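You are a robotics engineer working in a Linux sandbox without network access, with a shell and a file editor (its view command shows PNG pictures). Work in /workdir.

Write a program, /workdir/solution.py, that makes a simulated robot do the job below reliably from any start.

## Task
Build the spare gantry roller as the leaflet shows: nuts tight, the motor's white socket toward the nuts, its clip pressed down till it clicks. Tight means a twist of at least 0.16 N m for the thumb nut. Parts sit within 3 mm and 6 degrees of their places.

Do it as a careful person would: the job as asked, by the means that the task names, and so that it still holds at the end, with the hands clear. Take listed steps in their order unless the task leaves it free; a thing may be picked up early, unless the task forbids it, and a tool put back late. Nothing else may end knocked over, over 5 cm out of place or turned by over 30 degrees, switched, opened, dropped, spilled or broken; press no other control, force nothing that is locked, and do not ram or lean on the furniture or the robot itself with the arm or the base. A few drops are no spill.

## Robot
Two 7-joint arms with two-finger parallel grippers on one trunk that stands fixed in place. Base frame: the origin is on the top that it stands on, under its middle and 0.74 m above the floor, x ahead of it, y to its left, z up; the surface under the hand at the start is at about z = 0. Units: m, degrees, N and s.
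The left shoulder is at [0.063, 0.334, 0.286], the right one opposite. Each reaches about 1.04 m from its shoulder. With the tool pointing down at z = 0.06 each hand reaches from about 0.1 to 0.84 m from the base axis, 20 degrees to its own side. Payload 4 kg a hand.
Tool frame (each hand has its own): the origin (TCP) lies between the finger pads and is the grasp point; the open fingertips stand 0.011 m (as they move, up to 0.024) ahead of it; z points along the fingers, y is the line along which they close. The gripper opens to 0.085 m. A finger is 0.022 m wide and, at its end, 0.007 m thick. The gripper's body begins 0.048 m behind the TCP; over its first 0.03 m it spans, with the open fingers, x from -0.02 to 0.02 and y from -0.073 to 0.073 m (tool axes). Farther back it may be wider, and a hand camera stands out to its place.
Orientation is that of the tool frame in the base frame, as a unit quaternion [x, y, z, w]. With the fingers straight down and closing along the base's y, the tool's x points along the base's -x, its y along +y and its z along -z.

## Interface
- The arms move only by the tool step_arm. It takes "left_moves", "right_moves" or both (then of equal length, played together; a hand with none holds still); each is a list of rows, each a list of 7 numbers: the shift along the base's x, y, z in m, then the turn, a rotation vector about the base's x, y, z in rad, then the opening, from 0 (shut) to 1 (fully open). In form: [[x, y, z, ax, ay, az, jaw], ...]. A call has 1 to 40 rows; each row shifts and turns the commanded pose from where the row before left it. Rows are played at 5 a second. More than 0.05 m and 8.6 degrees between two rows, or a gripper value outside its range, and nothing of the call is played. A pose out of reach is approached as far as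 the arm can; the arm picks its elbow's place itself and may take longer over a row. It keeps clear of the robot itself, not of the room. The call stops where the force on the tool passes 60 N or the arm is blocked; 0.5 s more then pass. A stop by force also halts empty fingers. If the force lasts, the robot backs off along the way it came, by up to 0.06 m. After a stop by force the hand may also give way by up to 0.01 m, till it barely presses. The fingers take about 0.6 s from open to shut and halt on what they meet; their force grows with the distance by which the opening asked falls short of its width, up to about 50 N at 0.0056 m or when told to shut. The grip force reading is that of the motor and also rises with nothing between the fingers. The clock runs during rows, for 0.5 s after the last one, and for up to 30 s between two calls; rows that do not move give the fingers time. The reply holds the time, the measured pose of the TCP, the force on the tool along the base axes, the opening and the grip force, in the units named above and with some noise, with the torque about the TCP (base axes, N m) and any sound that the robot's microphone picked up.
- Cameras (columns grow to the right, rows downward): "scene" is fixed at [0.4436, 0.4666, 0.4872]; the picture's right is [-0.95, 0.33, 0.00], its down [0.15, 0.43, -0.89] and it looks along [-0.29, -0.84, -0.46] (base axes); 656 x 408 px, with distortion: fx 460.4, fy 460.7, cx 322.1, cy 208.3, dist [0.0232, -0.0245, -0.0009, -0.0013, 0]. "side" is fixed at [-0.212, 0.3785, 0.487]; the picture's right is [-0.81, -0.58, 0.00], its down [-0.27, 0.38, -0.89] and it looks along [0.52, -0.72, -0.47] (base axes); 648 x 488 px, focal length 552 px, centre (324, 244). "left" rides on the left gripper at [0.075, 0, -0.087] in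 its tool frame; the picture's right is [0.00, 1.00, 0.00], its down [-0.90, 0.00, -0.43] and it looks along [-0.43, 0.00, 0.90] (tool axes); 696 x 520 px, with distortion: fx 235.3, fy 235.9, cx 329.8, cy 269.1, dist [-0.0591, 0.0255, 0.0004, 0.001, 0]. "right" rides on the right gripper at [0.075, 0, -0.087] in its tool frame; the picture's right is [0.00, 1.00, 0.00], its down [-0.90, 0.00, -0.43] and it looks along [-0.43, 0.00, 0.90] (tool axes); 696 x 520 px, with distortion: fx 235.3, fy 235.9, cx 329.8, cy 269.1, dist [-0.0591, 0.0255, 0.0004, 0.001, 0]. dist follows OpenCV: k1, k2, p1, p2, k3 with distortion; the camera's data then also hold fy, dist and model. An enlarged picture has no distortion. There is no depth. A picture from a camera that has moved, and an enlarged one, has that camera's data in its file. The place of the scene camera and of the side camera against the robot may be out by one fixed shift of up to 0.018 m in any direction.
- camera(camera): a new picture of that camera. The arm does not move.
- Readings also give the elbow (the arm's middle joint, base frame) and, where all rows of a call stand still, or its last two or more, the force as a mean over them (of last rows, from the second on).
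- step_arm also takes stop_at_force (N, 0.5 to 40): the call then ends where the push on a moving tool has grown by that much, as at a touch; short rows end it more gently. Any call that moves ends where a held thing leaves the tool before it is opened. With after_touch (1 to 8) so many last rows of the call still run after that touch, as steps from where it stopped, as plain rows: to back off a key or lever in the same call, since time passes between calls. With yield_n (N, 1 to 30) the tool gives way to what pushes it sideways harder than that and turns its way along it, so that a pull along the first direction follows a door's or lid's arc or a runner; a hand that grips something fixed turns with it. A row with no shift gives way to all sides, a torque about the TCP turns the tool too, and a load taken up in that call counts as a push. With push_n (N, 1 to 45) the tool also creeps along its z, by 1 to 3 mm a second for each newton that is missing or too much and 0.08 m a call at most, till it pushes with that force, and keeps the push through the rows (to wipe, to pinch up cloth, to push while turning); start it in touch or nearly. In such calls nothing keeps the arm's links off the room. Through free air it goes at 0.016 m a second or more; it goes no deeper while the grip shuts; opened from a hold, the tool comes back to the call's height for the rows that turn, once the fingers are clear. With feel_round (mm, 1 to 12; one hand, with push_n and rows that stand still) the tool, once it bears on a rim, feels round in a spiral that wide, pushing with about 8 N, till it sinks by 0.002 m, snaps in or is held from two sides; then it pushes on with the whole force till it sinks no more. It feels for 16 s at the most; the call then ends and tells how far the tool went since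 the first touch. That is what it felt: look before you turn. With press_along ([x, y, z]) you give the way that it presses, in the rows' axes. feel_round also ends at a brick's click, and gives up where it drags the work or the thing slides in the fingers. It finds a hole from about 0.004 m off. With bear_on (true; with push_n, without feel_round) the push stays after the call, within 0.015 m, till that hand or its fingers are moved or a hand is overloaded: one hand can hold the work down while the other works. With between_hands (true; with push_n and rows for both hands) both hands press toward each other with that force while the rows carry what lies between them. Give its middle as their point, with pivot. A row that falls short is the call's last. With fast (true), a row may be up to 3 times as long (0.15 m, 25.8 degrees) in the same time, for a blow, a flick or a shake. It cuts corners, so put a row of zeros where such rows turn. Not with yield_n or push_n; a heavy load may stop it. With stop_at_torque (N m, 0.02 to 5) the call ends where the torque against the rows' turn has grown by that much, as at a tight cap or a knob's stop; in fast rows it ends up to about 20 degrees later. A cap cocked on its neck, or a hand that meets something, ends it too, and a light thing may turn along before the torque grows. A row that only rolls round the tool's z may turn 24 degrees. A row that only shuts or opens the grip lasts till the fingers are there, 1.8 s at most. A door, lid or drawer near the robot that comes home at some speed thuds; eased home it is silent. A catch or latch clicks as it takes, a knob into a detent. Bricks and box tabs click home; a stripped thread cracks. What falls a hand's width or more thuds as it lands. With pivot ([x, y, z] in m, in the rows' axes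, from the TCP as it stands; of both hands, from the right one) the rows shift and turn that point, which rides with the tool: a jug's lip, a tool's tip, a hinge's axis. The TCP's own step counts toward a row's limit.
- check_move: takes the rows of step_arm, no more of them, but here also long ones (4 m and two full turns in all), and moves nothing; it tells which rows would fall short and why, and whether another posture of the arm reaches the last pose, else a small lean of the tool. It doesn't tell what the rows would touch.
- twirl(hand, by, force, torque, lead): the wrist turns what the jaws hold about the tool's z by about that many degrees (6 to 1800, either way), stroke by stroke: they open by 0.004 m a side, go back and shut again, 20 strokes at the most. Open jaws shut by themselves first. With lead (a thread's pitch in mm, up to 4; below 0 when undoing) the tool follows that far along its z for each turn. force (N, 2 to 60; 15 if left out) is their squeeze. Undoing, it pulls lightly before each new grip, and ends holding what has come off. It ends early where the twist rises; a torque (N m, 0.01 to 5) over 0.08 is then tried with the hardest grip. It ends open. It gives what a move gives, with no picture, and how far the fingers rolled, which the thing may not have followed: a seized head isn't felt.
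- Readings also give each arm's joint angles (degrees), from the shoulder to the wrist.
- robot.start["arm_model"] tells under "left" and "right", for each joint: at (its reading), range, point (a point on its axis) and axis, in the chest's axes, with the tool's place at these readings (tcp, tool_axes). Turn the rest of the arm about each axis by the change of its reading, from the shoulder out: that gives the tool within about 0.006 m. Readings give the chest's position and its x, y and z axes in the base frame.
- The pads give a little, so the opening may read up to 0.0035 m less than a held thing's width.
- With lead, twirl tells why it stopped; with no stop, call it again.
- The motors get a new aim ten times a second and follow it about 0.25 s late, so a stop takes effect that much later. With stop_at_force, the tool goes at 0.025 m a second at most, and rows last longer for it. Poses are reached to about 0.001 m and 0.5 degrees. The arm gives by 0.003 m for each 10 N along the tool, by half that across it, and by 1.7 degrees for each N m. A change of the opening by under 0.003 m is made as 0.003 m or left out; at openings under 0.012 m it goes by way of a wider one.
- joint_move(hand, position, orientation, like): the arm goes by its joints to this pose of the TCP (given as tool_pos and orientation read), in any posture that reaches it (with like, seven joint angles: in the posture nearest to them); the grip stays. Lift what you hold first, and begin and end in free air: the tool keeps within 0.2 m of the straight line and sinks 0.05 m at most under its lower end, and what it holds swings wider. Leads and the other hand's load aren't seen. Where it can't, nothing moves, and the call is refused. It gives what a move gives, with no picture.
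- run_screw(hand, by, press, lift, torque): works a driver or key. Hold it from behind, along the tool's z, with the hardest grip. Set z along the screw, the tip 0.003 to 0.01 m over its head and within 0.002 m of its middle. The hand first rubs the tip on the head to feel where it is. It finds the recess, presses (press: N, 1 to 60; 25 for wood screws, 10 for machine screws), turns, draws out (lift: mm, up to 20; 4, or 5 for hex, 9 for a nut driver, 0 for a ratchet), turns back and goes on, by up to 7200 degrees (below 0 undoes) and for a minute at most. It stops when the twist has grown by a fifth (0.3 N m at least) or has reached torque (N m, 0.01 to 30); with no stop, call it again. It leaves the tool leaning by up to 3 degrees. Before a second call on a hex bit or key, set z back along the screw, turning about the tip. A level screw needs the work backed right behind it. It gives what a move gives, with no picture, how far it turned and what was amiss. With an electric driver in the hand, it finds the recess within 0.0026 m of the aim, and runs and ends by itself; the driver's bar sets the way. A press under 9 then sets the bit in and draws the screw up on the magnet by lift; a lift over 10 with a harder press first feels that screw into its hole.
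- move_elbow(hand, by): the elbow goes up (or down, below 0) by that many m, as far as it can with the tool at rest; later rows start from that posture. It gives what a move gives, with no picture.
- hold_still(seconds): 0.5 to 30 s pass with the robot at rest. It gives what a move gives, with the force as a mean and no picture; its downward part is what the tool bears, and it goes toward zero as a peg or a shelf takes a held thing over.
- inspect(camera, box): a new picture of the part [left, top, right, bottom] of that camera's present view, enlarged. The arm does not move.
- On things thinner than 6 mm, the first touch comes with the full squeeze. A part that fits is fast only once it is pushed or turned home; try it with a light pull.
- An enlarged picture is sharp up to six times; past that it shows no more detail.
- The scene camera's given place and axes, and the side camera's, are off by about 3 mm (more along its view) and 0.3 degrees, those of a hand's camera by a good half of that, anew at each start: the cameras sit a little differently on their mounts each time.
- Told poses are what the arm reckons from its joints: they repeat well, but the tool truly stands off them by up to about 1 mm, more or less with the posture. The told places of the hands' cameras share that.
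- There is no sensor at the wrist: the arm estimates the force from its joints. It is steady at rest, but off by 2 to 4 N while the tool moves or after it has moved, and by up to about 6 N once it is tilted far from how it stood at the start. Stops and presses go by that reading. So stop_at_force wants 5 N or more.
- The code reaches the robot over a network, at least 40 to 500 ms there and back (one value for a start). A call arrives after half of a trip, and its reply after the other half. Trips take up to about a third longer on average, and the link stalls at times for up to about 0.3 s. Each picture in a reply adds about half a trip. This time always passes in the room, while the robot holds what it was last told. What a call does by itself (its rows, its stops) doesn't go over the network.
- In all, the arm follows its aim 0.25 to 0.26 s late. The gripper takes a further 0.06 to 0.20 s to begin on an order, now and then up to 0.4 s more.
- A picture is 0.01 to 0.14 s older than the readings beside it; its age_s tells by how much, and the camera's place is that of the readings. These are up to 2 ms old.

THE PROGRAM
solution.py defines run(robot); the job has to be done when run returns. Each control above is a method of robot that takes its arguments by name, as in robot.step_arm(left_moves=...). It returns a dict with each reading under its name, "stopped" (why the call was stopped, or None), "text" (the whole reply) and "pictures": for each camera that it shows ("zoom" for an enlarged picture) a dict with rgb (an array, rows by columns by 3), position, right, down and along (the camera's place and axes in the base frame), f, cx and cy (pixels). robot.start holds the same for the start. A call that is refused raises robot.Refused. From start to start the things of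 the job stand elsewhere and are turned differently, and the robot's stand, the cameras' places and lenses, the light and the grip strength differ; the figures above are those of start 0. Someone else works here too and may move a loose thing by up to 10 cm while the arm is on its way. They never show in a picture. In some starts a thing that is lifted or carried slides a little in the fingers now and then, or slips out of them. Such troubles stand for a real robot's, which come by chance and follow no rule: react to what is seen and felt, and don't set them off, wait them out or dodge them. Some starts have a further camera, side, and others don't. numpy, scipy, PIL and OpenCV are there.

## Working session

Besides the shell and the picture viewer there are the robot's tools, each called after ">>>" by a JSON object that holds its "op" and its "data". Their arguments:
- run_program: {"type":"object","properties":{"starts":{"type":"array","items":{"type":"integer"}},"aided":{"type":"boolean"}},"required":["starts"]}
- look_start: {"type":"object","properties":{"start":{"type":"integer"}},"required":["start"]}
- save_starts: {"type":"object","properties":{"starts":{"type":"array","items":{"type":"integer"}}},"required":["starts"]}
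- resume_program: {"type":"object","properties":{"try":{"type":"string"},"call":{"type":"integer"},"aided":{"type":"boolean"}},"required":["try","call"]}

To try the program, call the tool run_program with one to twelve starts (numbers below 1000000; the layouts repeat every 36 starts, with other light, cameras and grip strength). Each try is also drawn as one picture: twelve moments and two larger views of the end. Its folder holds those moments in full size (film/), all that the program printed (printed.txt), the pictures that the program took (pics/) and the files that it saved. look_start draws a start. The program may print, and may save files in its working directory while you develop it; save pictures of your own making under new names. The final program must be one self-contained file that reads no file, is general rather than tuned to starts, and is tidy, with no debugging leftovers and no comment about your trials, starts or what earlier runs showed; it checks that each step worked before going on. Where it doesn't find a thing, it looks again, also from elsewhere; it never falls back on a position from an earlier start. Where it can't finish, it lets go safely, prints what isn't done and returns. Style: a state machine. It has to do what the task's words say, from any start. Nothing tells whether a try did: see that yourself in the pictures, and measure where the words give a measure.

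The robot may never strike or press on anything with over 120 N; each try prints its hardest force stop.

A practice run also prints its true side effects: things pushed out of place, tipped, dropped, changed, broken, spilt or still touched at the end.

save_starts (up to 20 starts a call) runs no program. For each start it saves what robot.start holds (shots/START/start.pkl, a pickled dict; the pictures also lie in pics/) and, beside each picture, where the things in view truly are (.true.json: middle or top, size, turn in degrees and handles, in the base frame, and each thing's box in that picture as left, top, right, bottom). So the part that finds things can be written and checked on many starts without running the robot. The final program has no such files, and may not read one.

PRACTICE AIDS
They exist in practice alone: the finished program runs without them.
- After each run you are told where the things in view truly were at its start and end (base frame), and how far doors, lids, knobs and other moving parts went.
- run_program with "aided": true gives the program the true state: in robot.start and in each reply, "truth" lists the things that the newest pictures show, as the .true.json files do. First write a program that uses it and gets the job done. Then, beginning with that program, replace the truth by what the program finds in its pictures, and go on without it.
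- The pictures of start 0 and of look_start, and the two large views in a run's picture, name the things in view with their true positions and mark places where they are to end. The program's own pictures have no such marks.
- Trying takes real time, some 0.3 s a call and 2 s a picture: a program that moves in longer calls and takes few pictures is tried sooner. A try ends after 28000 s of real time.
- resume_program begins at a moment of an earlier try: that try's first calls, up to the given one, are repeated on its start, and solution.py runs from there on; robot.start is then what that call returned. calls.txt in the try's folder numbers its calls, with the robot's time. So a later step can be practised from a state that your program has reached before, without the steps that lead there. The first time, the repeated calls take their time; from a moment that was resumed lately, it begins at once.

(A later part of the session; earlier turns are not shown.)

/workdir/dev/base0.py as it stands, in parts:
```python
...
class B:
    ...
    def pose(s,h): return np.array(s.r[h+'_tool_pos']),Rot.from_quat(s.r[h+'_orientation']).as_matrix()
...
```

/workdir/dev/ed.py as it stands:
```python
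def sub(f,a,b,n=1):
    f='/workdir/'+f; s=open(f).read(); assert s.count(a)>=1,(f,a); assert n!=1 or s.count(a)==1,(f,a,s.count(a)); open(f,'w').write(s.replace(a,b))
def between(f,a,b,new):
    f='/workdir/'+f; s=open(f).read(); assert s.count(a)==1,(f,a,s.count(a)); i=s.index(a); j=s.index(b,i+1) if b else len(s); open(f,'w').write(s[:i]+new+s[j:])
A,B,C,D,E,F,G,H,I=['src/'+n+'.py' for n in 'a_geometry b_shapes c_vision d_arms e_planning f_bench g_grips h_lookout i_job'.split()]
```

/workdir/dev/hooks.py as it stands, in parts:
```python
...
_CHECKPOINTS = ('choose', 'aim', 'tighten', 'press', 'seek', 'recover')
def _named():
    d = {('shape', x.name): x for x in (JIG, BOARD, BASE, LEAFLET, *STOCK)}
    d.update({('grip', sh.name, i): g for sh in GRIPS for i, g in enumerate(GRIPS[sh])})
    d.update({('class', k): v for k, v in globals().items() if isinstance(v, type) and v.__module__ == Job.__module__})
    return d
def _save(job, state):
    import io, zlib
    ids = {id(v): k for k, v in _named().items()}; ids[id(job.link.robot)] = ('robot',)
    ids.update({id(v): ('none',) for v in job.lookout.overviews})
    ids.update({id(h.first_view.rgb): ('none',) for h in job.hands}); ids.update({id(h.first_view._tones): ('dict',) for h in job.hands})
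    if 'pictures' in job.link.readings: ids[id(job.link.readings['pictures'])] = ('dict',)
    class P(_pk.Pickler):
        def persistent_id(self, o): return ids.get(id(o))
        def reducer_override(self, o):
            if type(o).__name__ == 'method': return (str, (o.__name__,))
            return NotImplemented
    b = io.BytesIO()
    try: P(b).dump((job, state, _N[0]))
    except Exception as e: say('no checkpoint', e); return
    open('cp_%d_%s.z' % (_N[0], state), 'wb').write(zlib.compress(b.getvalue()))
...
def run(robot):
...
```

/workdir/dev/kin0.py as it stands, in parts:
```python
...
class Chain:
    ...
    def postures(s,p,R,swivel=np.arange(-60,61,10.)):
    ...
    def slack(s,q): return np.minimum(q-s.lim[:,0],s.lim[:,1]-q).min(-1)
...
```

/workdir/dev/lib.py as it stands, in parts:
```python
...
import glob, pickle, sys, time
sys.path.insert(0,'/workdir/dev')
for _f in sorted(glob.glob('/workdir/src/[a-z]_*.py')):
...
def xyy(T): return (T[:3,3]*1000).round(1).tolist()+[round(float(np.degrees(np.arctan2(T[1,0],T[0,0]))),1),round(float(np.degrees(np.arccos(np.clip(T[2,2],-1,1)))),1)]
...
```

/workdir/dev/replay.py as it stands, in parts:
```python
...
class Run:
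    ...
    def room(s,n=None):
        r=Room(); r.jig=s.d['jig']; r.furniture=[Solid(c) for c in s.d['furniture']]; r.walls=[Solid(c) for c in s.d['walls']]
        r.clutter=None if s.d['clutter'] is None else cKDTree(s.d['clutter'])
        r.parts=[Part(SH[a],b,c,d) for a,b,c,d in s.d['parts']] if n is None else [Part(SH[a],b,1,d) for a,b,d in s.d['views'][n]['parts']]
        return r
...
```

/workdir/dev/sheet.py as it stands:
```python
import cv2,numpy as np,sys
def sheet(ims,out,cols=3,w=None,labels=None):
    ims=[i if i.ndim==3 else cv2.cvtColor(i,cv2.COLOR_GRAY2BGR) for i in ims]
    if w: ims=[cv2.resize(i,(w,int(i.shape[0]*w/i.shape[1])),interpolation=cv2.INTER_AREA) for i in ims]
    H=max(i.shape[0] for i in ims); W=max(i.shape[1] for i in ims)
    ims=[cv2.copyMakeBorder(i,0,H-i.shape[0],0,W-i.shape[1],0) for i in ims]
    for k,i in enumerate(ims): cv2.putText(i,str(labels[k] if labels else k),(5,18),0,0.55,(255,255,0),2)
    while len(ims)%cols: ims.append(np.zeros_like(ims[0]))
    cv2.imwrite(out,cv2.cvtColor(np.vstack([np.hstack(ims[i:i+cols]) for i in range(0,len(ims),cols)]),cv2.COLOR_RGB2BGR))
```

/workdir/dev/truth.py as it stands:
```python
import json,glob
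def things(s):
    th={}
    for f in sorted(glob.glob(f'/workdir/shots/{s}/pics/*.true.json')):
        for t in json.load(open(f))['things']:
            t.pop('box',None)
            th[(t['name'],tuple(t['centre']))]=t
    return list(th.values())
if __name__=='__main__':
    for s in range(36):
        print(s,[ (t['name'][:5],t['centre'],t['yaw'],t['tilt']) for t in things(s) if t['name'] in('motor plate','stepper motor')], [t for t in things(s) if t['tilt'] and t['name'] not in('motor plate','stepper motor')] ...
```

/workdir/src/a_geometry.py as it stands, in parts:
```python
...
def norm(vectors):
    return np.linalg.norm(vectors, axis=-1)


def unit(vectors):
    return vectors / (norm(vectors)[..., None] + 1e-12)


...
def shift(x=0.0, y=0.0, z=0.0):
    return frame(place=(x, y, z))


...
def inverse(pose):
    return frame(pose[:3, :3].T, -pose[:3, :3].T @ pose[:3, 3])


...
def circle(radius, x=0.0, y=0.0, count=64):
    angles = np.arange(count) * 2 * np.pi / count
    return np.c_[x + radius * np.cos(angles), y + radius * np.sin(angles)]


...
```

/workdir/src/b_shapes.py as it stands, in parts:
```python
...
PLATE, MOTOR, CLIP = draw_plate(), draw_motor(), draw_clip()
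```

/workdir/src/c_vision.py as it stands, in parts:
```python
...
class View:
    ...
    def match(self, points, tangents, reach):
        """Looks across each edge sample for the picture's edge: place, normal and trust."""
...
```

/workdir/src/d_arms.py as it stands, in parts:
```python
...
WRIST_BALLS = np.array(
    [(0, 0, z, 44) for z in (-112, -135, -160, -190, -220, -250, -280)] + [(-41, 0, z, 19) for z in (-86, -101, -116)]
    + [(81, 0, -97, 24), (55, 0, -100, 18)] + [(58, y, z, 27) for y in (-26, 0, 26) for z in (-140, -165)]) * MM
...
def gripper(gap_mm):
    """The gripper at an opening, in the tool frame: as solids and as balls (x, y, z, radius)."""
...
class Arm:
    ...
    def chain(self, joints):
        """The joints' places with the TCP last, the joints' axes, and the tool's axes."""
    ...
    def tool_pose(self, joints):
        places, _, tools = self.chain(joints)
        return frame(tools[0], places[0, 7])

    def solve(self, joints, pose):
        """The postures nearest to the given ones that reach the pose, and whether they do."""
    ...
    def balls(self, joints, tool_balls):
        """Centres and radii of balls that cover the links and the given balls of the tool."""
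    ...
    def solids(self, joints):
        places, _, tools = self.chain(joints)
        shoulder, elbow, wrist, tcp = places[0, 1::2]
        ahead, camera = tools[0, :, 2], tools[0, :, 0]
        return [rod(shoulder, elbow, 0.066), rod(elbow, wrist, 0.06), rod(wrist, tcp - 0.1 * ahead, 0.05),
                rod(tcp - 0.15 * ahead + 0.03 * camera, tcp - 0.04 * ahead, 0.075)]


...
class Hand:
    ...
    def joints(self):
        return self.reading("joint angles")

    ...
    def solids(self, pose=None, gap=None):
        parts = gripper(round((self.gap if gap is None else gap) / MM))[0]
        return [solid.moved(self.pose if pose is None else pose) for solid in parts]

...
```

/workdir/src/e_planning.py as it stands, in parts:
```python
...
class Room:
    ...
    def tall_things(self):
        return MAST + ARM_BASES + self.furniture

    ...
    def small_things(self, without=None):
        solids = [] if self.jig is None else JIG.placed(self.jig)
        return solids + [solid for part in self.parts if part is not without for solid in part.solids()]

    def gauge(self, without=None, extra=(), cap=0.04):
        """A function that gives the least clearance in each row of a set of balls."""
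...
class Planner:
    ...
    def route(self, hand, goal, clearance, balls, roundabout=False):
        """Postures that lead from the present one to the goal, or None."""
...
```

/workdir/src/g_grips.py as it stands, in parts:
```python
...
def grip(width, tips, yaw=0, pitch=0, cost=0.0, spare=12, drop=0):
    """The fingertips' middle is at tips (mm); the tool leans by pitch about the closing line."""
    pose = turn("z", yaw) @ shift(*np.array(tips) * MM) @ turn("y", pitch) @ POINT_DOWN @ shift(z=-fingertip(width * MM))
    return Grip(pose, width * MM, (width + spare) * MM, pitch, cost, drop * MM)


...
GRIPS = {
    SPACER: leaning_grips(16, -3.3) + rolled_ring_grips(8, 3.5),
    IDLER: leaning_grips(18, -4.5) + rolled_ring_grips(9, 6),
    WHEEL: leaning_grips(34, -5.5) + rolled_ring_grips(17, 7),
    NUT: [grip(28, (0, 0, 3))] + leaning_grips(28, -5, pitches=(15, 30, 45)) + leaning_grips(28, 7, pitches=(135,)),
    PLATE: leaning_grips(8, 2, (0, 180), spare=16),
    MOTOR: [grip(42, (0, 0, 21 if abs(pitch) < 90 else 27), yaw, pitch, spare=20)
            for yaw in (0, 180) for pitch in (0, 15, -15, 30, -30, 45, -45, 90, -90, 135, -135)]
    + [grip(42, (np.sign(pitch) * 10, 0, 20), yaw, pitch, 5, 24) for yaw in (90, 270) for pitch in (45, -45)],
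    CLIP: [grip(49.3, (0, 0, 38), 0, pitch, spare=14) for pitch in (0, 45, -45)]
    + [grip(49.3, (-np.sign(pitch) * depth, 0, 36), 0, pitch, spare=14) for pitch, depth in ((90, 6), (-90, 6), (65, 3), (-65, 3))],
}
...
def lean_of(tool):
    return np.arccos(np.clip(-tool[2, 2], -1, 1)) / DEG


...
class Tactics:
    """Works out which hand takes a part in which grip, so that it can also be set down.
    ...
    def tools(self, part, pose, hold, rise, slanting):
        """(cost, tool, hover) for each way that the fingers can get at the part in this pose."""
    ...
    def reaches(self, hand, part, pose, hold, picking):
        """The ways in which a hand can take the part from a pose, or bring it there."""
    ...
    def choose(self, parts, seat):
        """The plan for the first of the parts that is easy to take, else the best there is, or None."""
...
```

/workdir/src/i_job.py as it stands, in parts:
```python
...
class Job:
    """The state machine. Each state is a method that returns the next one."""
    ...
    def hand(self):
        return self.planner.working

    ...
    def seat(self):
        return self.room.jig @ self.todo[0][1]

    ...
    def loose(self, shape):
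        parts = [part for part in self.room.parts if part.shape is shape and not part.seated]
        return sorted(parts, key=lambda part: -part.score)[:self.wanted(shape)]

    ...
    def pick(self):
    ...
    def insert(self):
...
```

```bash
cd /workdir && cat > dev/timing.py <<'E'
import sys,re,glob,collections
L=open(glob.glob('/workdir/runs/%s*/log.txt'%sys.argv[1])[0]).read().split('\n')
t0=r0=0; st=''; d=collections.defaultdict(lambda:[0,0,0,0])
for l in L:
    if l.startswith('== '): st=l[3:]
    m=re.match(r'#(\d+) t([\d.]+) r(\d+) cpu(\S+) (\w+)',l)
    if m:
        t,r=float(m[2]),float(m[3]); k=(st,'pic' if m[5] in('camera','inspect') else 'move'); d[k][0]+=1; d[k][1]+=t-t0; d[k][2]+=r-r0; d[k][3]+=float(m[4]); t0,r0=t,r
for k,v in d.items(): print(k,'n%d sim%.0f real%.0f cpu%.0f'%tuple(v))
E
python dev/timing.py 023; grep -n -A32 "== start_nut" runs/023*/log.txt | tail -22 | cut -c1-175; grep -A14 "== tighten" runs/023*/log.txt runs/022*/log.txt -h | sed 's/.*gap/gap/' | cut -c1-90
```

```text
('survey', 'move') n18 sim100 real61 cpu8
('survey', 'pic') n20 sim0 real41 cpu14
('approach', 'move') n36 sim193 real298 cpu165
('approach', 'pic') n18 sim0 real18 cpu0
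('pick', 'move') n54 sim148 real135 cpu1
('bring', 'move') n23 sim76 real98 cpu0
('aim', 'pic') n35 sim0 real49 cpu5
('insert', 'move') n20 sim104 real247 cpu0
('release', 'move') n30 sim52 real84 cpu0
('verify', 'pic') n15 sim0 real14 cpu0
('start_nut', 'move') n8 sim19 real160 cpu0
('run_down', 'move') n41 sim104 real706 cpu2
('tighten', 'move') n11 sim13 real99 cpu0
('press', 'move') n8 sim18 real127 cpu0
('finish', 'move') n1 sim2 real1 cpu0
504-#244 t621.7 r1175 cpu0.0 step_arm right  17rows d[ 0.   0.  -0.8] jaw25.5 -> [229.5 171.1  97.1] F[0.6, 0.7, 0.8] gap27.1 gf16 q[  95   47   42   87  -35   60 -128] T[-0.1
505-#245 t623.0 r1182 cpu0.0 step_arm right  2rows d[0. 0. 0.] jaw35.0 -> [229.5 171.1  97.1] F[0.9, 1.1, 0.5] gap34.8 gf0 q[  95   47   42   87  -35   59 -128]
506-turned 600 real 1182 [229.5, 170.8, 97.3, -84.6, 180.0]
507-== run_down
508-#246 t627.3 r1185 cpu0.1 step_arm right  16rows d[ 0.  0. -0.] jaw35.0 -> [229.6 171.2  97. ] F[1.7, 0.0, -1.1] gap34.8 gf0 q[ 48  50 -42  85  36  59  42]
509-#247 t632.4 r1240 cpu0.0 step_arm right  18rows d[ 0.   0.  -0.9] jaw25.5 -> [230.  171.2  95.9] F[1.3, -0.5, -1.3] gap27.1 gf16 q[ 102   53   59   88  -48   67 -144] T[0.
510-#248 t633.7 r1245 cpu0.0 step_arm right  2rows d[0. 0. 0.] jaw35.0 -> [229.9 171.2  96.9] F[2.0, -0.3, -1.6] gap34.8 gf0 q[ 102   53   58   88  -48   67 -144]
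511-turned 850 real 1245 [229.5, 170.8, 96.4, -109.6, 180.0]
512-== run_down
513-#249 t638.2 r1254 cpu0.1 step_arm right  17rows d[ 0.  0. -0.] jaw35.0 -> [230.2 171.7  96.9] F[1.1, 0.7, -1.1] gap34.8 gf0 q[ 45  53 -51  85  44  63  36]
514-#250 t642.9 r1296 cpu0.0 step_arm right  17rows d[ 0.   0.  -0.8] jaw25.5 -> [229.5 171.1  95.4] F[1.3, -1.6, -1.4] gap27.1 gf15 q[  96   48   45   87  -37   61 -132] T[0.
515-#251 t644.2 r1304 cpu0.0 step_arm right  2rows d[0. 0. 0.] jaw35.0 -> [229.5 171.1  95.4] F[0.8, -0.8, -1.3] gap34.8 gf0 q[  96   48   45   87  -37   60 -132]
516-turned 1080 real 1304 [229.5, 170.8, 95.6, -89.6, 180.0]
517-== run_down
518-#252 t648.6 r1318 cpu0.2 step_arm right  16rows d[ 0.  0. -0.] jaw35.0 -> [229.9 171.1  95.2] F[1.2, 0.1, 0.7] gap34.8 gf0 q[ 46  52 -47  85  41  62  38]
519-#253 t653.4 r1363 cpu0.0 step_arm right  18rows d[ 0.   0.  -0.9] jaw25.5 -> [229.4 171.1  94.2] F[0.8, 1.5, -1.2] gap28.3 gf19 q[ 104   56   63   88  -52   69 -142] T[-0.
520-#254 t654.7 r1382 cpu0.0 step_arm right  2rows d[0. 0. 0.] jaw35.0 -> [229.3 171.2  94.7] F[0.7, 2.3, 0.8] gap34.3 gf0 q[ 104   55   63   88  -52   69 -142]
521-turned 1330 real 1382 [229.5, 170.8, 94.8, -109.6, 180.0]
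522-== run_down
523-#255 t658.1 r1414 cpu0.1 step_arm right  12rows d[ 0.  0. -0.] jaw35.0 -> [229.8 170.8  94. ] F[1.3, 0.9, -0.5] gap34.3 gf0 q[ 57  45 -24  86  21  54 -32]
524-#256 t661.4 r1451 cpu0.0 step_arm right  9rows d[ 0.   0.  -0.4] jaw25.5 -> [229.6 171.   93.8] F[2.5, -1.7, 0.3] gap27.1 gf15 q[101  52  54  88 -45  64 -91] T[0.15, 0.42,
525-#257 t662.7 r1461 cpu0.0 step_arm right  2rows d[0. 0. 0.] jaw35.0 -> [229.5 171.1  93.8] F[2.3, 0.3, 0.3] gap34.8 gf0 q[101  52  54  88 -45  64 -91]
== tighten
gap34.8 gf0 q[ 75  42   7  86  -6  52 -73]
gap27.1 gf28 q[ 76  42   8  86  -7  52 -78] T[-0.02, 0.15, 0.08]
gap27.6 gf29 q[ 77  42  10  86  -8  52 -82] T[-0.12, 0.19, 0.58]
gap28.3 gf32 q[ 78  42  11  86 -10  52 -88] T[-0.01, 0.2, 0.63]
gap28.3 gf33 q[ 79  42  13  86 -11  52 -93] T[0.17, 0.05, 0.5]
gap28.3 gf33 q[ 80  43  14  86 -12  53 -98] T[0.02, -0.26, 0.37]
gap28.1 gf30 q[  80   43   16   87  -14   53 -103] T[0.01, 0.0, 0.26]
gap27.1 gf28 q[  82   43   18   87  -15   53 -107] T[0.0, -0.06, 0.27]
gap27.6 gf29 q[  82   43   19   87  -16   53 -112] T[0.04, -0.06, 0.65]
gap34.8 gf0 q[  82   43   19   87  -16   53 -113]
gap34.8 gf0 q[  83   38   20   83  -14   62 -114]
turned 2038 real 1864 [229.5, 170.8, 157.1, -54.6, 180.0]
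== verify
#292 t718.2 r1865 cpu0.0 inspect right
--
== tighten
gap35.1 gf0 q[ 87  32  31 114 -25  41 -32]
gap27.3 gf18 q[ 86  31  30 114 -23  40 -28] T[0.26, 0.15, 0.09]
gap27.5 gf20 q[ 84  31  28 114 -22  40 -24] T[0.15, 0.27, 0.34]
gap28.4 gf21 q[ 83  31  26 114 -20  40 -19] T[0.19, 0.09, 0.27]
gap28.4 gf22 q[ 82  30  24 114 -19  39 -15] T[0.24, 0.22, 0.24]
gap28.4 gf21 q[ 81  30  22 114 -18  39 -10] T[0.19, 0.27, 0.16]
gap28.1 gf20 q[ 79  30  20 114 -16  39  -5] T[0.44, 0.13, 0.15]
gap27.3 gf18 q[ 78  30  19 114 -15  38  -1] T[0.31, 0.04, 0.11]
gap27.5 gf19 q[ 77  30  17 114 -13  38   4] T[0.27, 0.05, 0.37]
gap35.1 gf0 q[ 76  30  17 114 -13  38   4]
gap35.1 gf0 q[ 78  23  18 110  -9  49   0]
turned 2053 real 1479 [230.0, -29.2, 157.1, -55.5, 180.0]
== verify
#287 t627.1 r1480 cpu0.0 inspect left
```

```bash
cd /workdir && cat > dev/cp.py <<'E'
"""loads a checkpoint offline"""
import sys,glob,types
sys.path.insert(0,'/workdir/dev')
from lib import *
import lib
def load(run,n,state=''):
    src=open('/workdir/dev/hooks.py').read()
    g=lib.__dict__
    exec(src[src.index('def _named'):src.index('def _save')].replace("and v.__module__ == Job.__module__","and v.__module__ == Job.__module__"),g)
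    import pickle,io,zlib
    named=g['_named']()
    robot=types.SimpleNamespace(start={},Refused=Exception)
    class U(pickle.Unpickler):
        def persistent_load(s,k): return {'robot':robot,'none':None,'dict':{}}[k[0]] if len(k)==1 else named[k]
    f=sorted(glob.glob(f'/workdir/runs/{run}*/cp_{n}_{state}*.z'))[0]
    job,state,n=U(io.BytesIO(zlib.decompress(open(f,'rb').read()))).load()
    return job
E
cat > /tmp/a.py <<'E'
import sys; sys.path.insert(0,'/workdir/dev')
from cp import *
job=load('022',287,'choose')
for p in job.room.parts:
    if not p.seated: print(p.shape.name,xyy(p.pose),'%.2f'%p.score, p.pose[:3,:3].round(2).tolist())
print([h.joints for h in job.hands], xyy(job.room.jig))
m=job.loose(MOTOR)[0]
T=Tactics(job.planner,{h:0 for h in job.hands})
for g in GRIPS[MOTOR]:
    tl=T.tools(m,m.pose,g,0.075,True)
    print(g.pitch, 'lean %.0f'%lean_of(m.pose@g.pose),'%.0f'%lean_of(job.seat@g.pose),len(tl),[len(T.reaches(h,m,m.pose,g,True)) for h in job.hands],[len(T.reaches(h,m,job.seat,g,False)) for h in job.hands])
import matplotlib; matplotlib.use('Agg'); import matplotlib.pyplot as P
P.figure(figsize=(7,9)); c=job.room.clutter.data; P.scatter(c[:,0],c[:,1],c=c[:,2],s=4)
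for s in job.room.small_things()+job.room.tall_things():
    from scipy.spatial import ConvexHull
    q=s.corners[:,:2]; h=ConvexHull(q).vertices; P.fill(q[h,0],q[h,1],fill=False,lw=.5)
P.axis('equal'); P.xlim(0,.7); P.ylim(-.7,.4); P.savefig('/workdir/view/a.png')
E
python /tmp/a.py
```

```text
clip [441.7, -231.5, 11.2, -22.4, 89.8] 0.86 [[0.0, 0.25, -0.97], [-0.0, 0.97, 0.25], [1.0, 0.0, 0.0]]
[array([ 78.3,  22.7,  18.5, 109.7,  -9.3,  48.8,   0.4]), array([ 20.8, -10.7,  27.3,  89.5,  22. ,  31.3, -84.7])] [280.5, -30.0, 0.0, -0.2, 0.0]Traceback (most recent call last):
  File "/tmp/a.py", line 7, in <module>
    m=job.loose(MOTOR)[0]
      ~~~~~~~~~~~~~~~~^^^
IndexError: list index out of range
```

```bash
cd /workdir && sed -i "s/load('022',287,'choose')/load('022',275,'tighten'); job.plan.part.seated=True; job.todo.pop(0)/" /tmp/a.py && python /tmp/a.py
```

```text
clip [441.7, -231.5, 11.2, -22.4, 89.8] 0.86 [[0.0, 0.25, -0.97], [-0.0, 0.97, 0.25], [1.0, 0.0, 0.0]]
motor [278.9, -366.5, 21.3, 34.9, 90.4] 0.67 [[0.01, 0.6, -0.8], [0.0, -0.8, -0.6], [-1.0, 0.0, -0.01]]
[array([ 63.4,  29.4,  -1.8, 113.4,   1.7,  37.1, -10.8]), array([ 20.8, -10.7,  27.3,  89.5,  22. ,  31.3, -84.7])] [280.5, -30.0, 0.0, -0.2, 0.0]
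0 lean 90 0 0 [0, 0] [1, 1]
15 lean 105 15 0 [0, 0] [1, 1]
-15 lean 75 15 0 [0, 0] [1, 1]
30 lean 120 30 0 [0, 0] [1, 1]
-30 lean 60 30 0 [0, 0] [1, 1]
45 lean 135 45 0 [0, 0] [1, 1]
-45 lean 45 45 1 [0, 0] [1, 1]
90 lean 180 90 0 [0, 0] [0, 0]
-90 lean 0 90 1 [0, 0] [0, 0]
135 lean 135 135 0 [0, 0] [0, 0]
-135 lean 45 135 0 [0, 0] [0, 0]
0 lean 90 0 0 [0, 0] [1, 1]
15 lean 75 15 0 [0, 0] [1, 1]
-15 lean 105 15 0 [0, 0] [1, 1]
30 lean 60 30 0 [0, 0] [1, 1]
-30 lean 120 30 0 [0, 0] [1, 1]
45 lean 45 45 1 [0, 0] [1, 1]
-45 lean 135 45 0 [0, 0] [1, 1]
90 lean 0 90 1 [0, 0] [0, 0]
-90 lean 180 90 0 [0, 0] [0, 0]
135 lean 45 135 0 [0, 0] [0, 0]
-135 lean 135 135 0 [0, 0] [0, 0]
45 lean 90 45 0 [0, 0] [1, 1]
-45 lean 90 45 0 [0, 0] [1, 1]
45 lean 90 45 0 [0, 0] [1, 1]
-45 lean 90 45 0 [0, 0] [1, 1]Traceback (most recent call last):
  File "/tmp/a.py", line 12, in <module>
    import matplotlib; matplotlib.use('Agg'); import matplotlib.pyplot as P
    ^^^^^^^^^^^^^^^^^
ModuleNotFoundError: No module named 'matplotlib'
```

View /workdir/view/a.png

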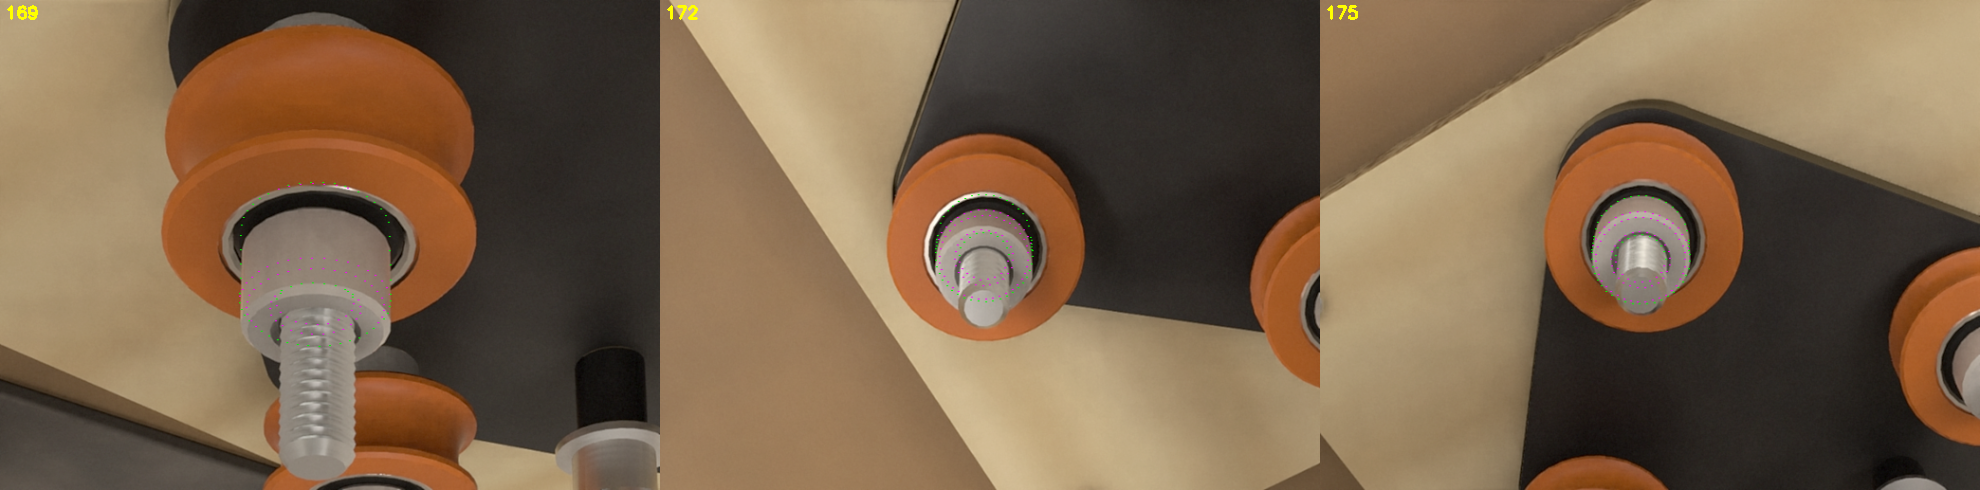

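```bash
cd /workdir && cat > dev/map.py <<'E'
from lib import *
from scipy.spatial import ConvexHull
def draw(room,extra=(),out='/workdir/view/a.png'):
    im=np.full((900,1400,3),255,np.uint8)
    px=lambda p:np.c_[700-p[:,1]*900,780-p[:,0]*900].astype(np.int32)
    if room.clutter is not None:
        for p,z in zip(px(room.clutter.data),room.clutter.data[:,2]): cv2.circle(im,tuple(map(int,p)),1,(0,int(z*4000),255),-1)
    for col,S in (((0,0,0),room.small_things()),((200,0,0),room.tall_things()+room.walls),((0,160,0),extra)):
        for s in S: q=s.corners[:,:2]; cv2.polylines(im,[px(q[ConvexHull(q).vertices])],True,col,1)
    cv2.imwrite(out,im)
E
cat > /tmp/a.py <<'E'
import sys; sys.path.insert(0,'/workdir/dev')
from cp import *
from map import draw
job=load('022',275,'tighten'); job.plan.part.seated=True; job.todo.pop(0)
m=job.loose(MOTOR)[0]
T=Tactics(job.planner,{h:0 for h in job.hands})
cl=job.room.gauge(m)
for g in GRIPS[MOTOR]:
    for c,tool,hover in T.tools(m,m.pose,g,0.075,True):
        for h in job.hands:
            low,sw=h.arm.postures(tool); print(g.pitch,xyy(tool),tool[:3,2].round(2),h.name,len(low),end=' ')
            if len(low):
                high,ok=h.arm.solve(low,hover); print(ok.sum(),np.minimum(h.arm.slack(low),h.arm.slack(high)).max().round(),cl(*h.arm.balls(low,WRIST_BALLS[3:7])).max().round(3),cl(*h.arm.balls(high,WRIST_BALLS[3:7])).max().round(3),low[0].round(),end='')
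            print()
print(job.hands[1].arm.limits.T)
draw(job.room)
E
python /tmp/a.py
```

```text
-45 [249.6, -388.6, 36.6, 37.1, 134.6] [ 0.57  0.43 -0.7 ] left 0 
-45 [249.6, -388.6, 36.6, 37.1, 134.6] [ 0.57  0.43 -0.7 ] right 0 
-90 [257.2, -382.9, 43.1, 37.1, 179.6] [ 0.01  0.   -1.  ] left 0 
-90 [257.2, -382.9, 43.1, 37.1, 179.6] [ 0.01  0.   -1.  ] right 0 
45 [249.6, -388.6, 36.6, -142.9, 134.6] [ 0.57  0.43 -0.7 ] left 0 
45 [249.6, -388.6, 36.6, -142.9, 134.6] [ 0.57  0.43 -0.7 ] right 0 
90 [257.2, -382.9, 43.1, -142.9, 179.6] [ 0.01  0.   -1.  ] left 0 
90 [257.2, -382.9, 43.1, -142.9, 179.6] [ 0.01  0.   -1.  ] right 0 
[[-175. -126. -175.    2. -175. -117. -175.]
 [ 175.  126.  175.  145.  175.  117.  175.]]
```

View /workdir/view/a.png

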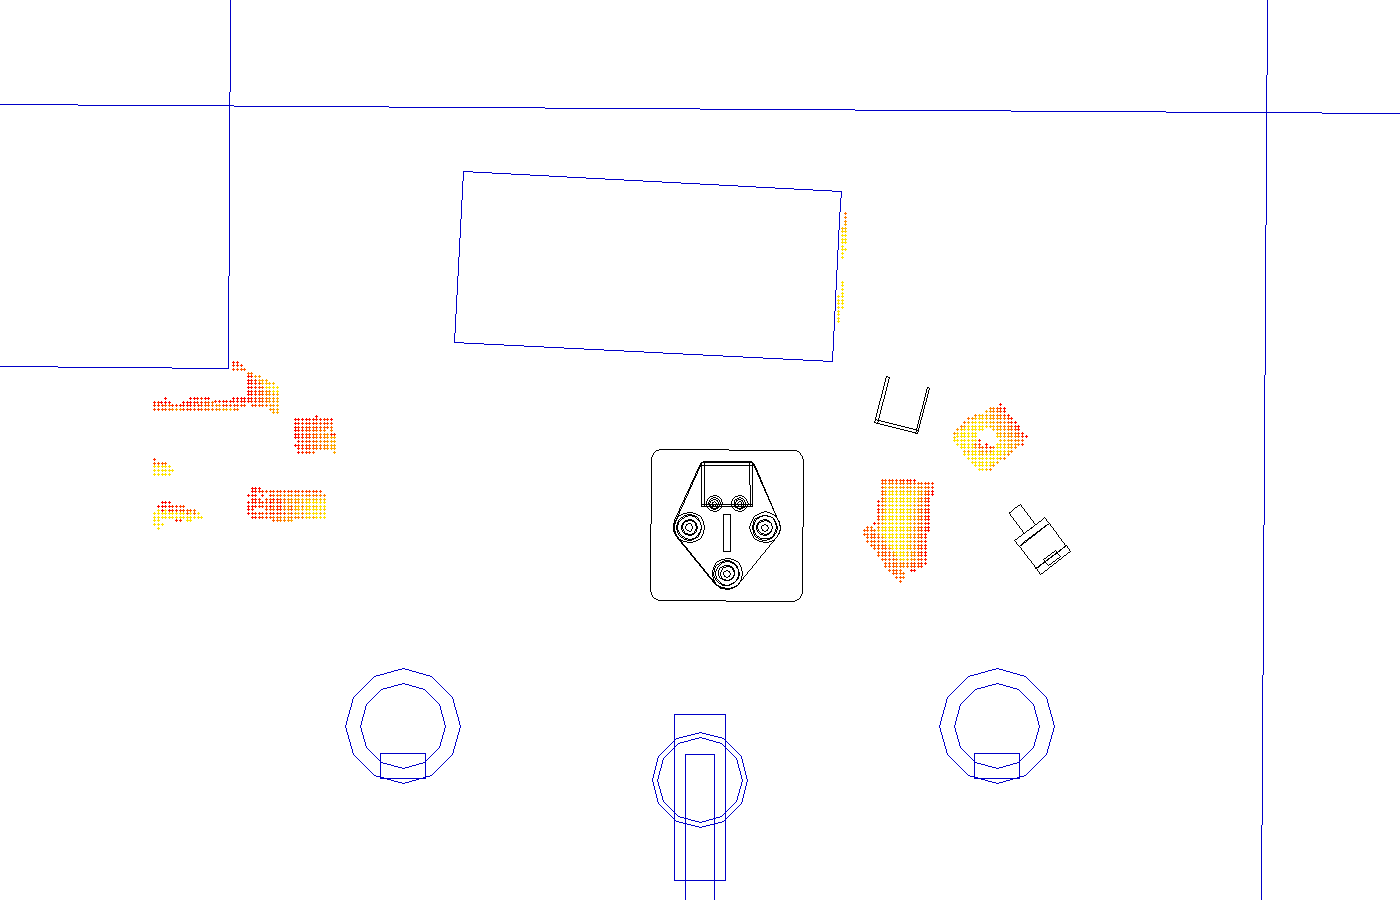

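```bash
cd /workdir && cat > /tmp/e3.py <<'E'
import sys; sys.path.insert(0,'/workdir/dev')
from ed import *
sub(G,'''for yaw in (0, 180) for pitch in (0, 15, -15, 30, -30, 45, -45, 90, -90, 135, -135)]''','''for yaw in (0, 180) for pitch in range(-135, 136, 15)]''')
sub(G,'''((90, 6), (-90, 6), (65, 3), (-65, 3))],''','''((90, 6), (-90, 6), (65, 3), (-65, 3))],''')
E
python /tmp/e3.py; sed -n '/^#7[2-9] /p;/^#8[0-2] /p' runs/023*/log.txt | cut -c1-200; cat > /tmp/a.py <<'E'
import sys; sys.path.insert(0,'/workdir/dev')
from cp import *
from map import draw
job=load('022',275,'tighten'); job.plan.part.seated=True; job.todo.pop(0)
t=time.time(); job.choose(); p=job.plan; print(p.grip.pitch,p.cost,p.to_seat,p.hand.name,xyy(p.place.tool@inverse(p.grip.pose)),time.time()-t)
job=load('023',78,'choose'); job.choose(); p=job.plan
print(xyy(p.part.pose),p.hand.name,p.pick.joints.round(),[h.joints for h in job.hands],[xyy(h.pose) for h in job.hands])
l,r=job.hands
cl=job.room.gauge(None,l.arm.solids(l.joints)); balls=gripper(28)[1]
print('free at goal',cl(*r.arm.balls(p.pick.joints,balls)),'start',cl(*r.arm.balls(r.joints,balls)), job.room.gauge()(*r.arm.balls(r.joints,balls)))
draw(job.room,l.arm.solids(l.joints)+r.arm.solids(r.joints)+r.arm.solids(p.pick.joints))
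E
python /tmp/a.py
```

```text
#72 t186.4 r219 cpu0.0 step_arm left {'stop_at_force': 6} 20rows d[  0.6  -1.5 -71.2] jaw0.0 -> [281.  210.1  43.6] F[-1.4, -0.2, 1.7] gap14.9 gf53 q[ 32  33   0 128   7  34   6] T[0.07, -0.1, 0.06] S
#73 t187.7 r220 cpu0.0 step_arm left  2rows d[0. 0. 0.] jaw28.0 -> [281.  210.1  43.5] F[-1.5, 0.0, 1.2] gap28.1 gf0 q[ 32  33   0 128   7  34   6] T[0.08, -0.13, 0.04]
#74 t189.8 r222 cpu0.0 step_arm left  7rows d[ 0.   0.  89.8] jaw28.0 -> [281.6 210.3 134.1] F[-1.3, 0.8, 0.0] gap28.1 gf0 q[ 31  19  -2 123   5  52   8] T[0.01, 0.02, -0.09]
#75 t189.8 r223 cpu0.0 inspect left
#76 t196.2 r231 cpu4.3 step_arm right  2rows d[0. 0. 0.] jaw28.0 -> [ 281.9 -149.6  349.6] F[1.5, -0.6, -0.7] gap27.6 gf0 q[-28  -4 -60 100  -4  82  58] T[0.25, 0.23, 0.05]
#77 t199.2 r234 cpu0.0 joint_move left  -> [443.7 335.4 570.1] F[-1.4, -1.3, 2.4] gap28.1 gf0 q[ 18 -24  18  97  -5  55   9] off1
#78 t209.7 r249 cpu8.1 joint_move left  -> [476.8 474.5 733.1] F[-1.8, -0.1, 3.9] gap28.1 gf0 q[ 19 -24  30  85  -5  41   9] off1
#79 t242.8 r373 cpu102.2 joint_move right  -> [384.8 -35.8 380.3] F[2.1, 0.1, 0.5] gap27.6 gf0 q[ 21   4 -16  92  -8  65  54] off2
#80 t246.0 r376 cpu0.0 joint_move right  -> [211.4 348.2 102.4] F[1.7, 0.5, -1.2] gap27.6 gf0 q[ 75  54   2  61 -12  53  38] off1
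#81 t246.0 r377 cpu0.0 inspect right
#82 t250.4 r380 cpu0.0 step_arm right {'stop_at_force': 8} 17rows d[  0.    1.2 -75.1] jaw28.0 -> [211.3 348.7  27.2] F[2.6, 1.1, -1.2] gap27.6 gf0 q[ 74  60   1  64 -12  45  39] T[-0.12, 0.53, 0.13]
-105 56.59714768344655 False left [281.2, 150.0, 21.0, -168.4, 90.0] 2.4111204147338867
[211.4, 348.4, 5.0, 0.6, 0.0] right [ 74.  54.   1.  61. -11.  53.  37.] [array([ 18.7, -24.2,  30.4,  85.3,  -4.9,  40.8,   9.4]), array([-27.9,  -4.5, -60.3, 100.5,  -4.1,  81.8,  58.1])] [[476.8, 474.5, 733.1, 32.0, 103.7], [281.9, -149.6, 349.6, 89.9, 179.8]]
free at goal [0.0281] start [0.0304] [0.0304]
```

View /workdir/view/a.png

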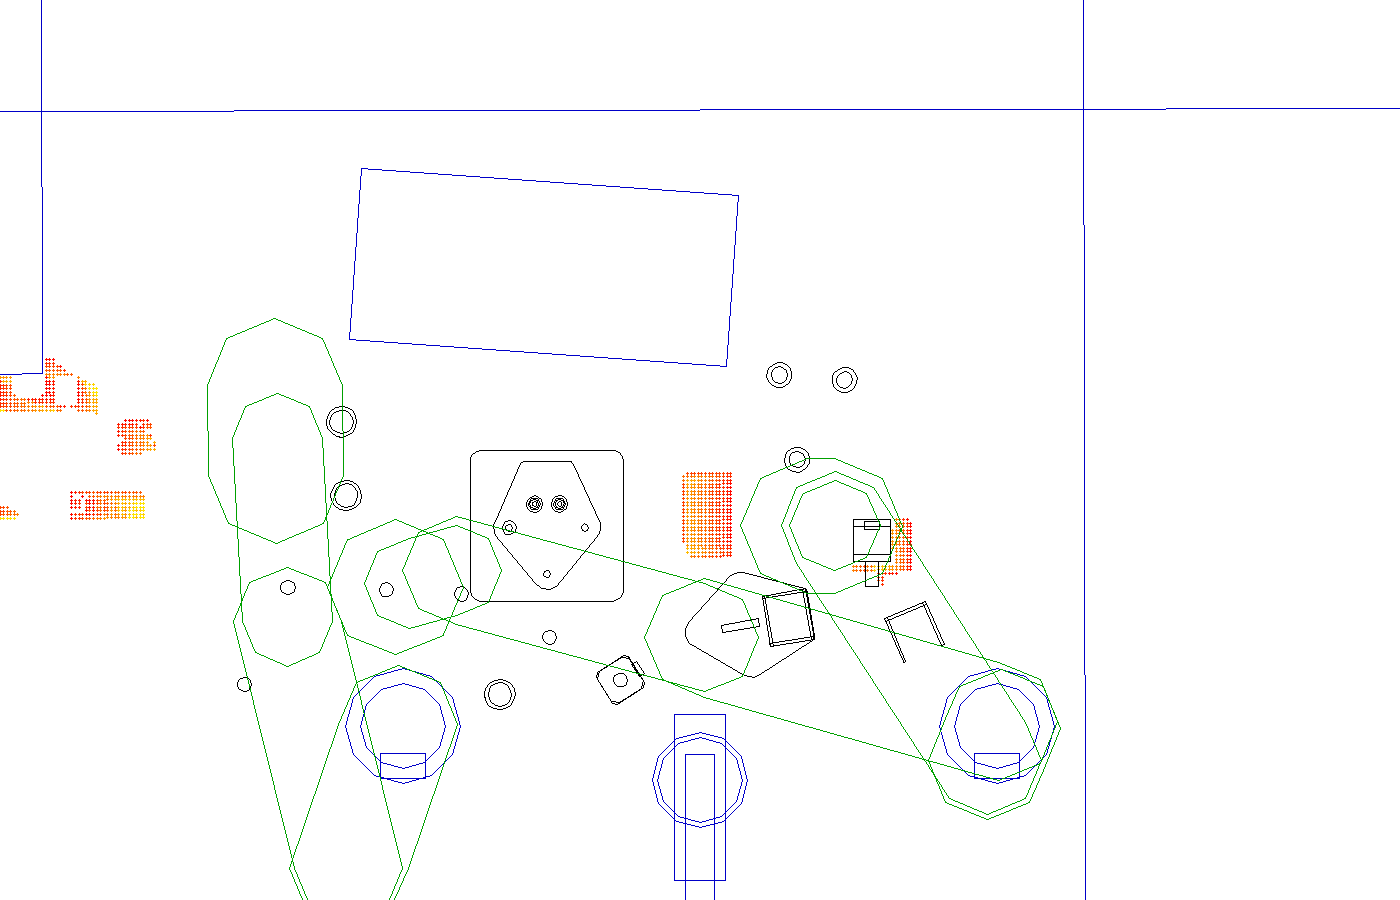

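```bash
cd /workdir && cat > /tmp/a.py <<'E'
import sys; sys.path.insert(0,'/workdir/dev')
from cp import *
job=load('023',78,'choose'); job.choose(); p=job.plan
l,r=job.hands
cl=job.room.gauge(None,l.arm.solids(l.joints)); balls=gripper(28)[1]
def why(a,b):
    places=r.arm.chain(np.linspace(a,b,12))[0][:,7]; line=unit(places[-1]-places[0]); along=np.clip((places-places[0])@line,0,norm(places[-1]-places[0]))
    off=norm(places-places[0]-np.outer(along,line)).max(); sink=places[[0,-1],2].min()-places[:,2].min()
    c,rad=r.arm.balls(np.linspace(a,b,15),balls)
    fr=cl(c,rad); k=fr.argmin(); w=np.array([cl(c[k:k+1,i:i+1],rad[i:i+1])[0] for i in range(30)])
    print('off %.3f sink %.3f'%(off,sink),fr.round(3),'ball',w.argmin(),c[k,w.argmin()].round(2))
why(r.joints,p.pick.joints)
for rise in (.04,.1,.18):
    v=r.arm.solve(p.pick.joints[None],shift(z=rise)@r.arm.tool_pose(p.pick.joints))[0][0]; why(r.joints,v); why(v,p.pick.joints)
t=time.time(); print(job.planner.route(r,p.pick.joints,cl,balls),time.time()-t)
import cProfile; cProfile.run('job.planner.route(r,p.pick.joints,cl,balls)','/tmp/p'); import pstats; pstats.Stats('/tmp/p').sort_stats('cumtime').print_stats(8)
E
python /tmp/a.py 2>&1 | cut -c1-200; grep -n -A14 "^def distance_to" src/a_geometry.py
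```

```text
off 0.130 sink 0.000 [0.03  0.015 0.007 0.007 0.014 0.03  0.037 0.037 0.037 0.037 0.036 0.028 0.018 0.017 0.028] ball 4 [ 0.11 -0.34  0.7 ]
off 0.127 sink 0.000 [0.03  0.015 0.007 0.007 0.014 0.029 0.037 0.037 0.037 0.037 0.037 0.032 0.023 0.013 0.019] ball 4 [ 0.11 -0.34  0.7 ]
off 0.000 sink 0.000 [0.019 0.019 0.019 0.019 0.019 0.022 0.025 0.026 0.026 0.026 0.027 0.026 0.027 0.028 0.028] ball 23 [0.18 0.36 0.28]
off 0.124 sink 0.000 [0.03  0.016 0.008 0.008 0.014 0.028 0.037 0.037 0.037 0.037 0.037 0.036 0.028 0.019 0.017] ball 4 [ 0.1  -0.34  0.7 ]
off 0.002 sink 0.000 [0.017 0.018 0.019 0.019 0.019 0.019 0.02  0.02  0.019 0.019 0.019 0.026 0.027 0.027 0.028] ball 23 [0.18 0.36 0.35]
off 0.130 sink 0.000 [0.03  0.016 0.008 0.008 0.014 0.028 0.037 0.037 0.037 0.037 0.037 0.037 0.03  0.022 0.015] ball 4 [ 0.1  -0.34  0.7 ]
off 0.009 sink 0.000 [0.015 0.016 0.017 0.018 0.019 0.016 0.017 0.021 0.022 0.022 0.022 0.021 0.022 0.027 0.028] ball 4 [ 0.15 -0.03  0.57]
[array([ 22.5578,   4.064 , -14.0859,  92.5276,  -8.6194,  65.2204,  54.6949]), array([ 74.1414,  53.8576,   0.7467,  61.0373, -10.585 ,  52.7435,  37.3345])] 0.7135038375854492
Tue Dec 29 01:49:40 2026    /tmp/p

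         298715 function calls in 0.942 seconds

   Ordered by: cumulative time
   List reduced from 163 to 8 due to restriction <8>

   ncalls  tottime  percall  cumtime  percall filename:lineno(function)
        1    0.000    0.000    0.942    0.942 {built-in method builtins.exec}
        1    0.000    0.000    0.941    0.941 <string>:1(<module>)
        1    0.001    0.001    0.941    0.941 /workdir/src/e_planning.py:163(route)
      124    0.000    0.000    0.878    0.007 /workdir/src/e_planning.py:167(passable)
      124    0.008    0.000    0.878    0.007 /workdir/src/e_planning.py:147(passable)
      125    0.011    0.000    0.756    0.006 /workdir/src/e_planning.py:49(clearance)
      147    0.181    0.001    0.739    0.005 /workdir/src/a_geometry.py:156(distance_to)
       33    0.000    0.000    0.561    0.017 {built-in method builtins.next}


156:def distance_to(solids, points, cap):
157-    """Distance from each point to the nearest solid, at most cap."""
158-    result = np.full(len(points), float(cap))
159-    for solid in solids:
160-        close = np.flatnonzero(((points - solid.middle) ** 2).sum(1) < (solid.radius + cap) ** 2)
161-        if len(close):
162-            result[close] = np.minimum(result[close], solid.distance(points[close]))
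163-    return result
```

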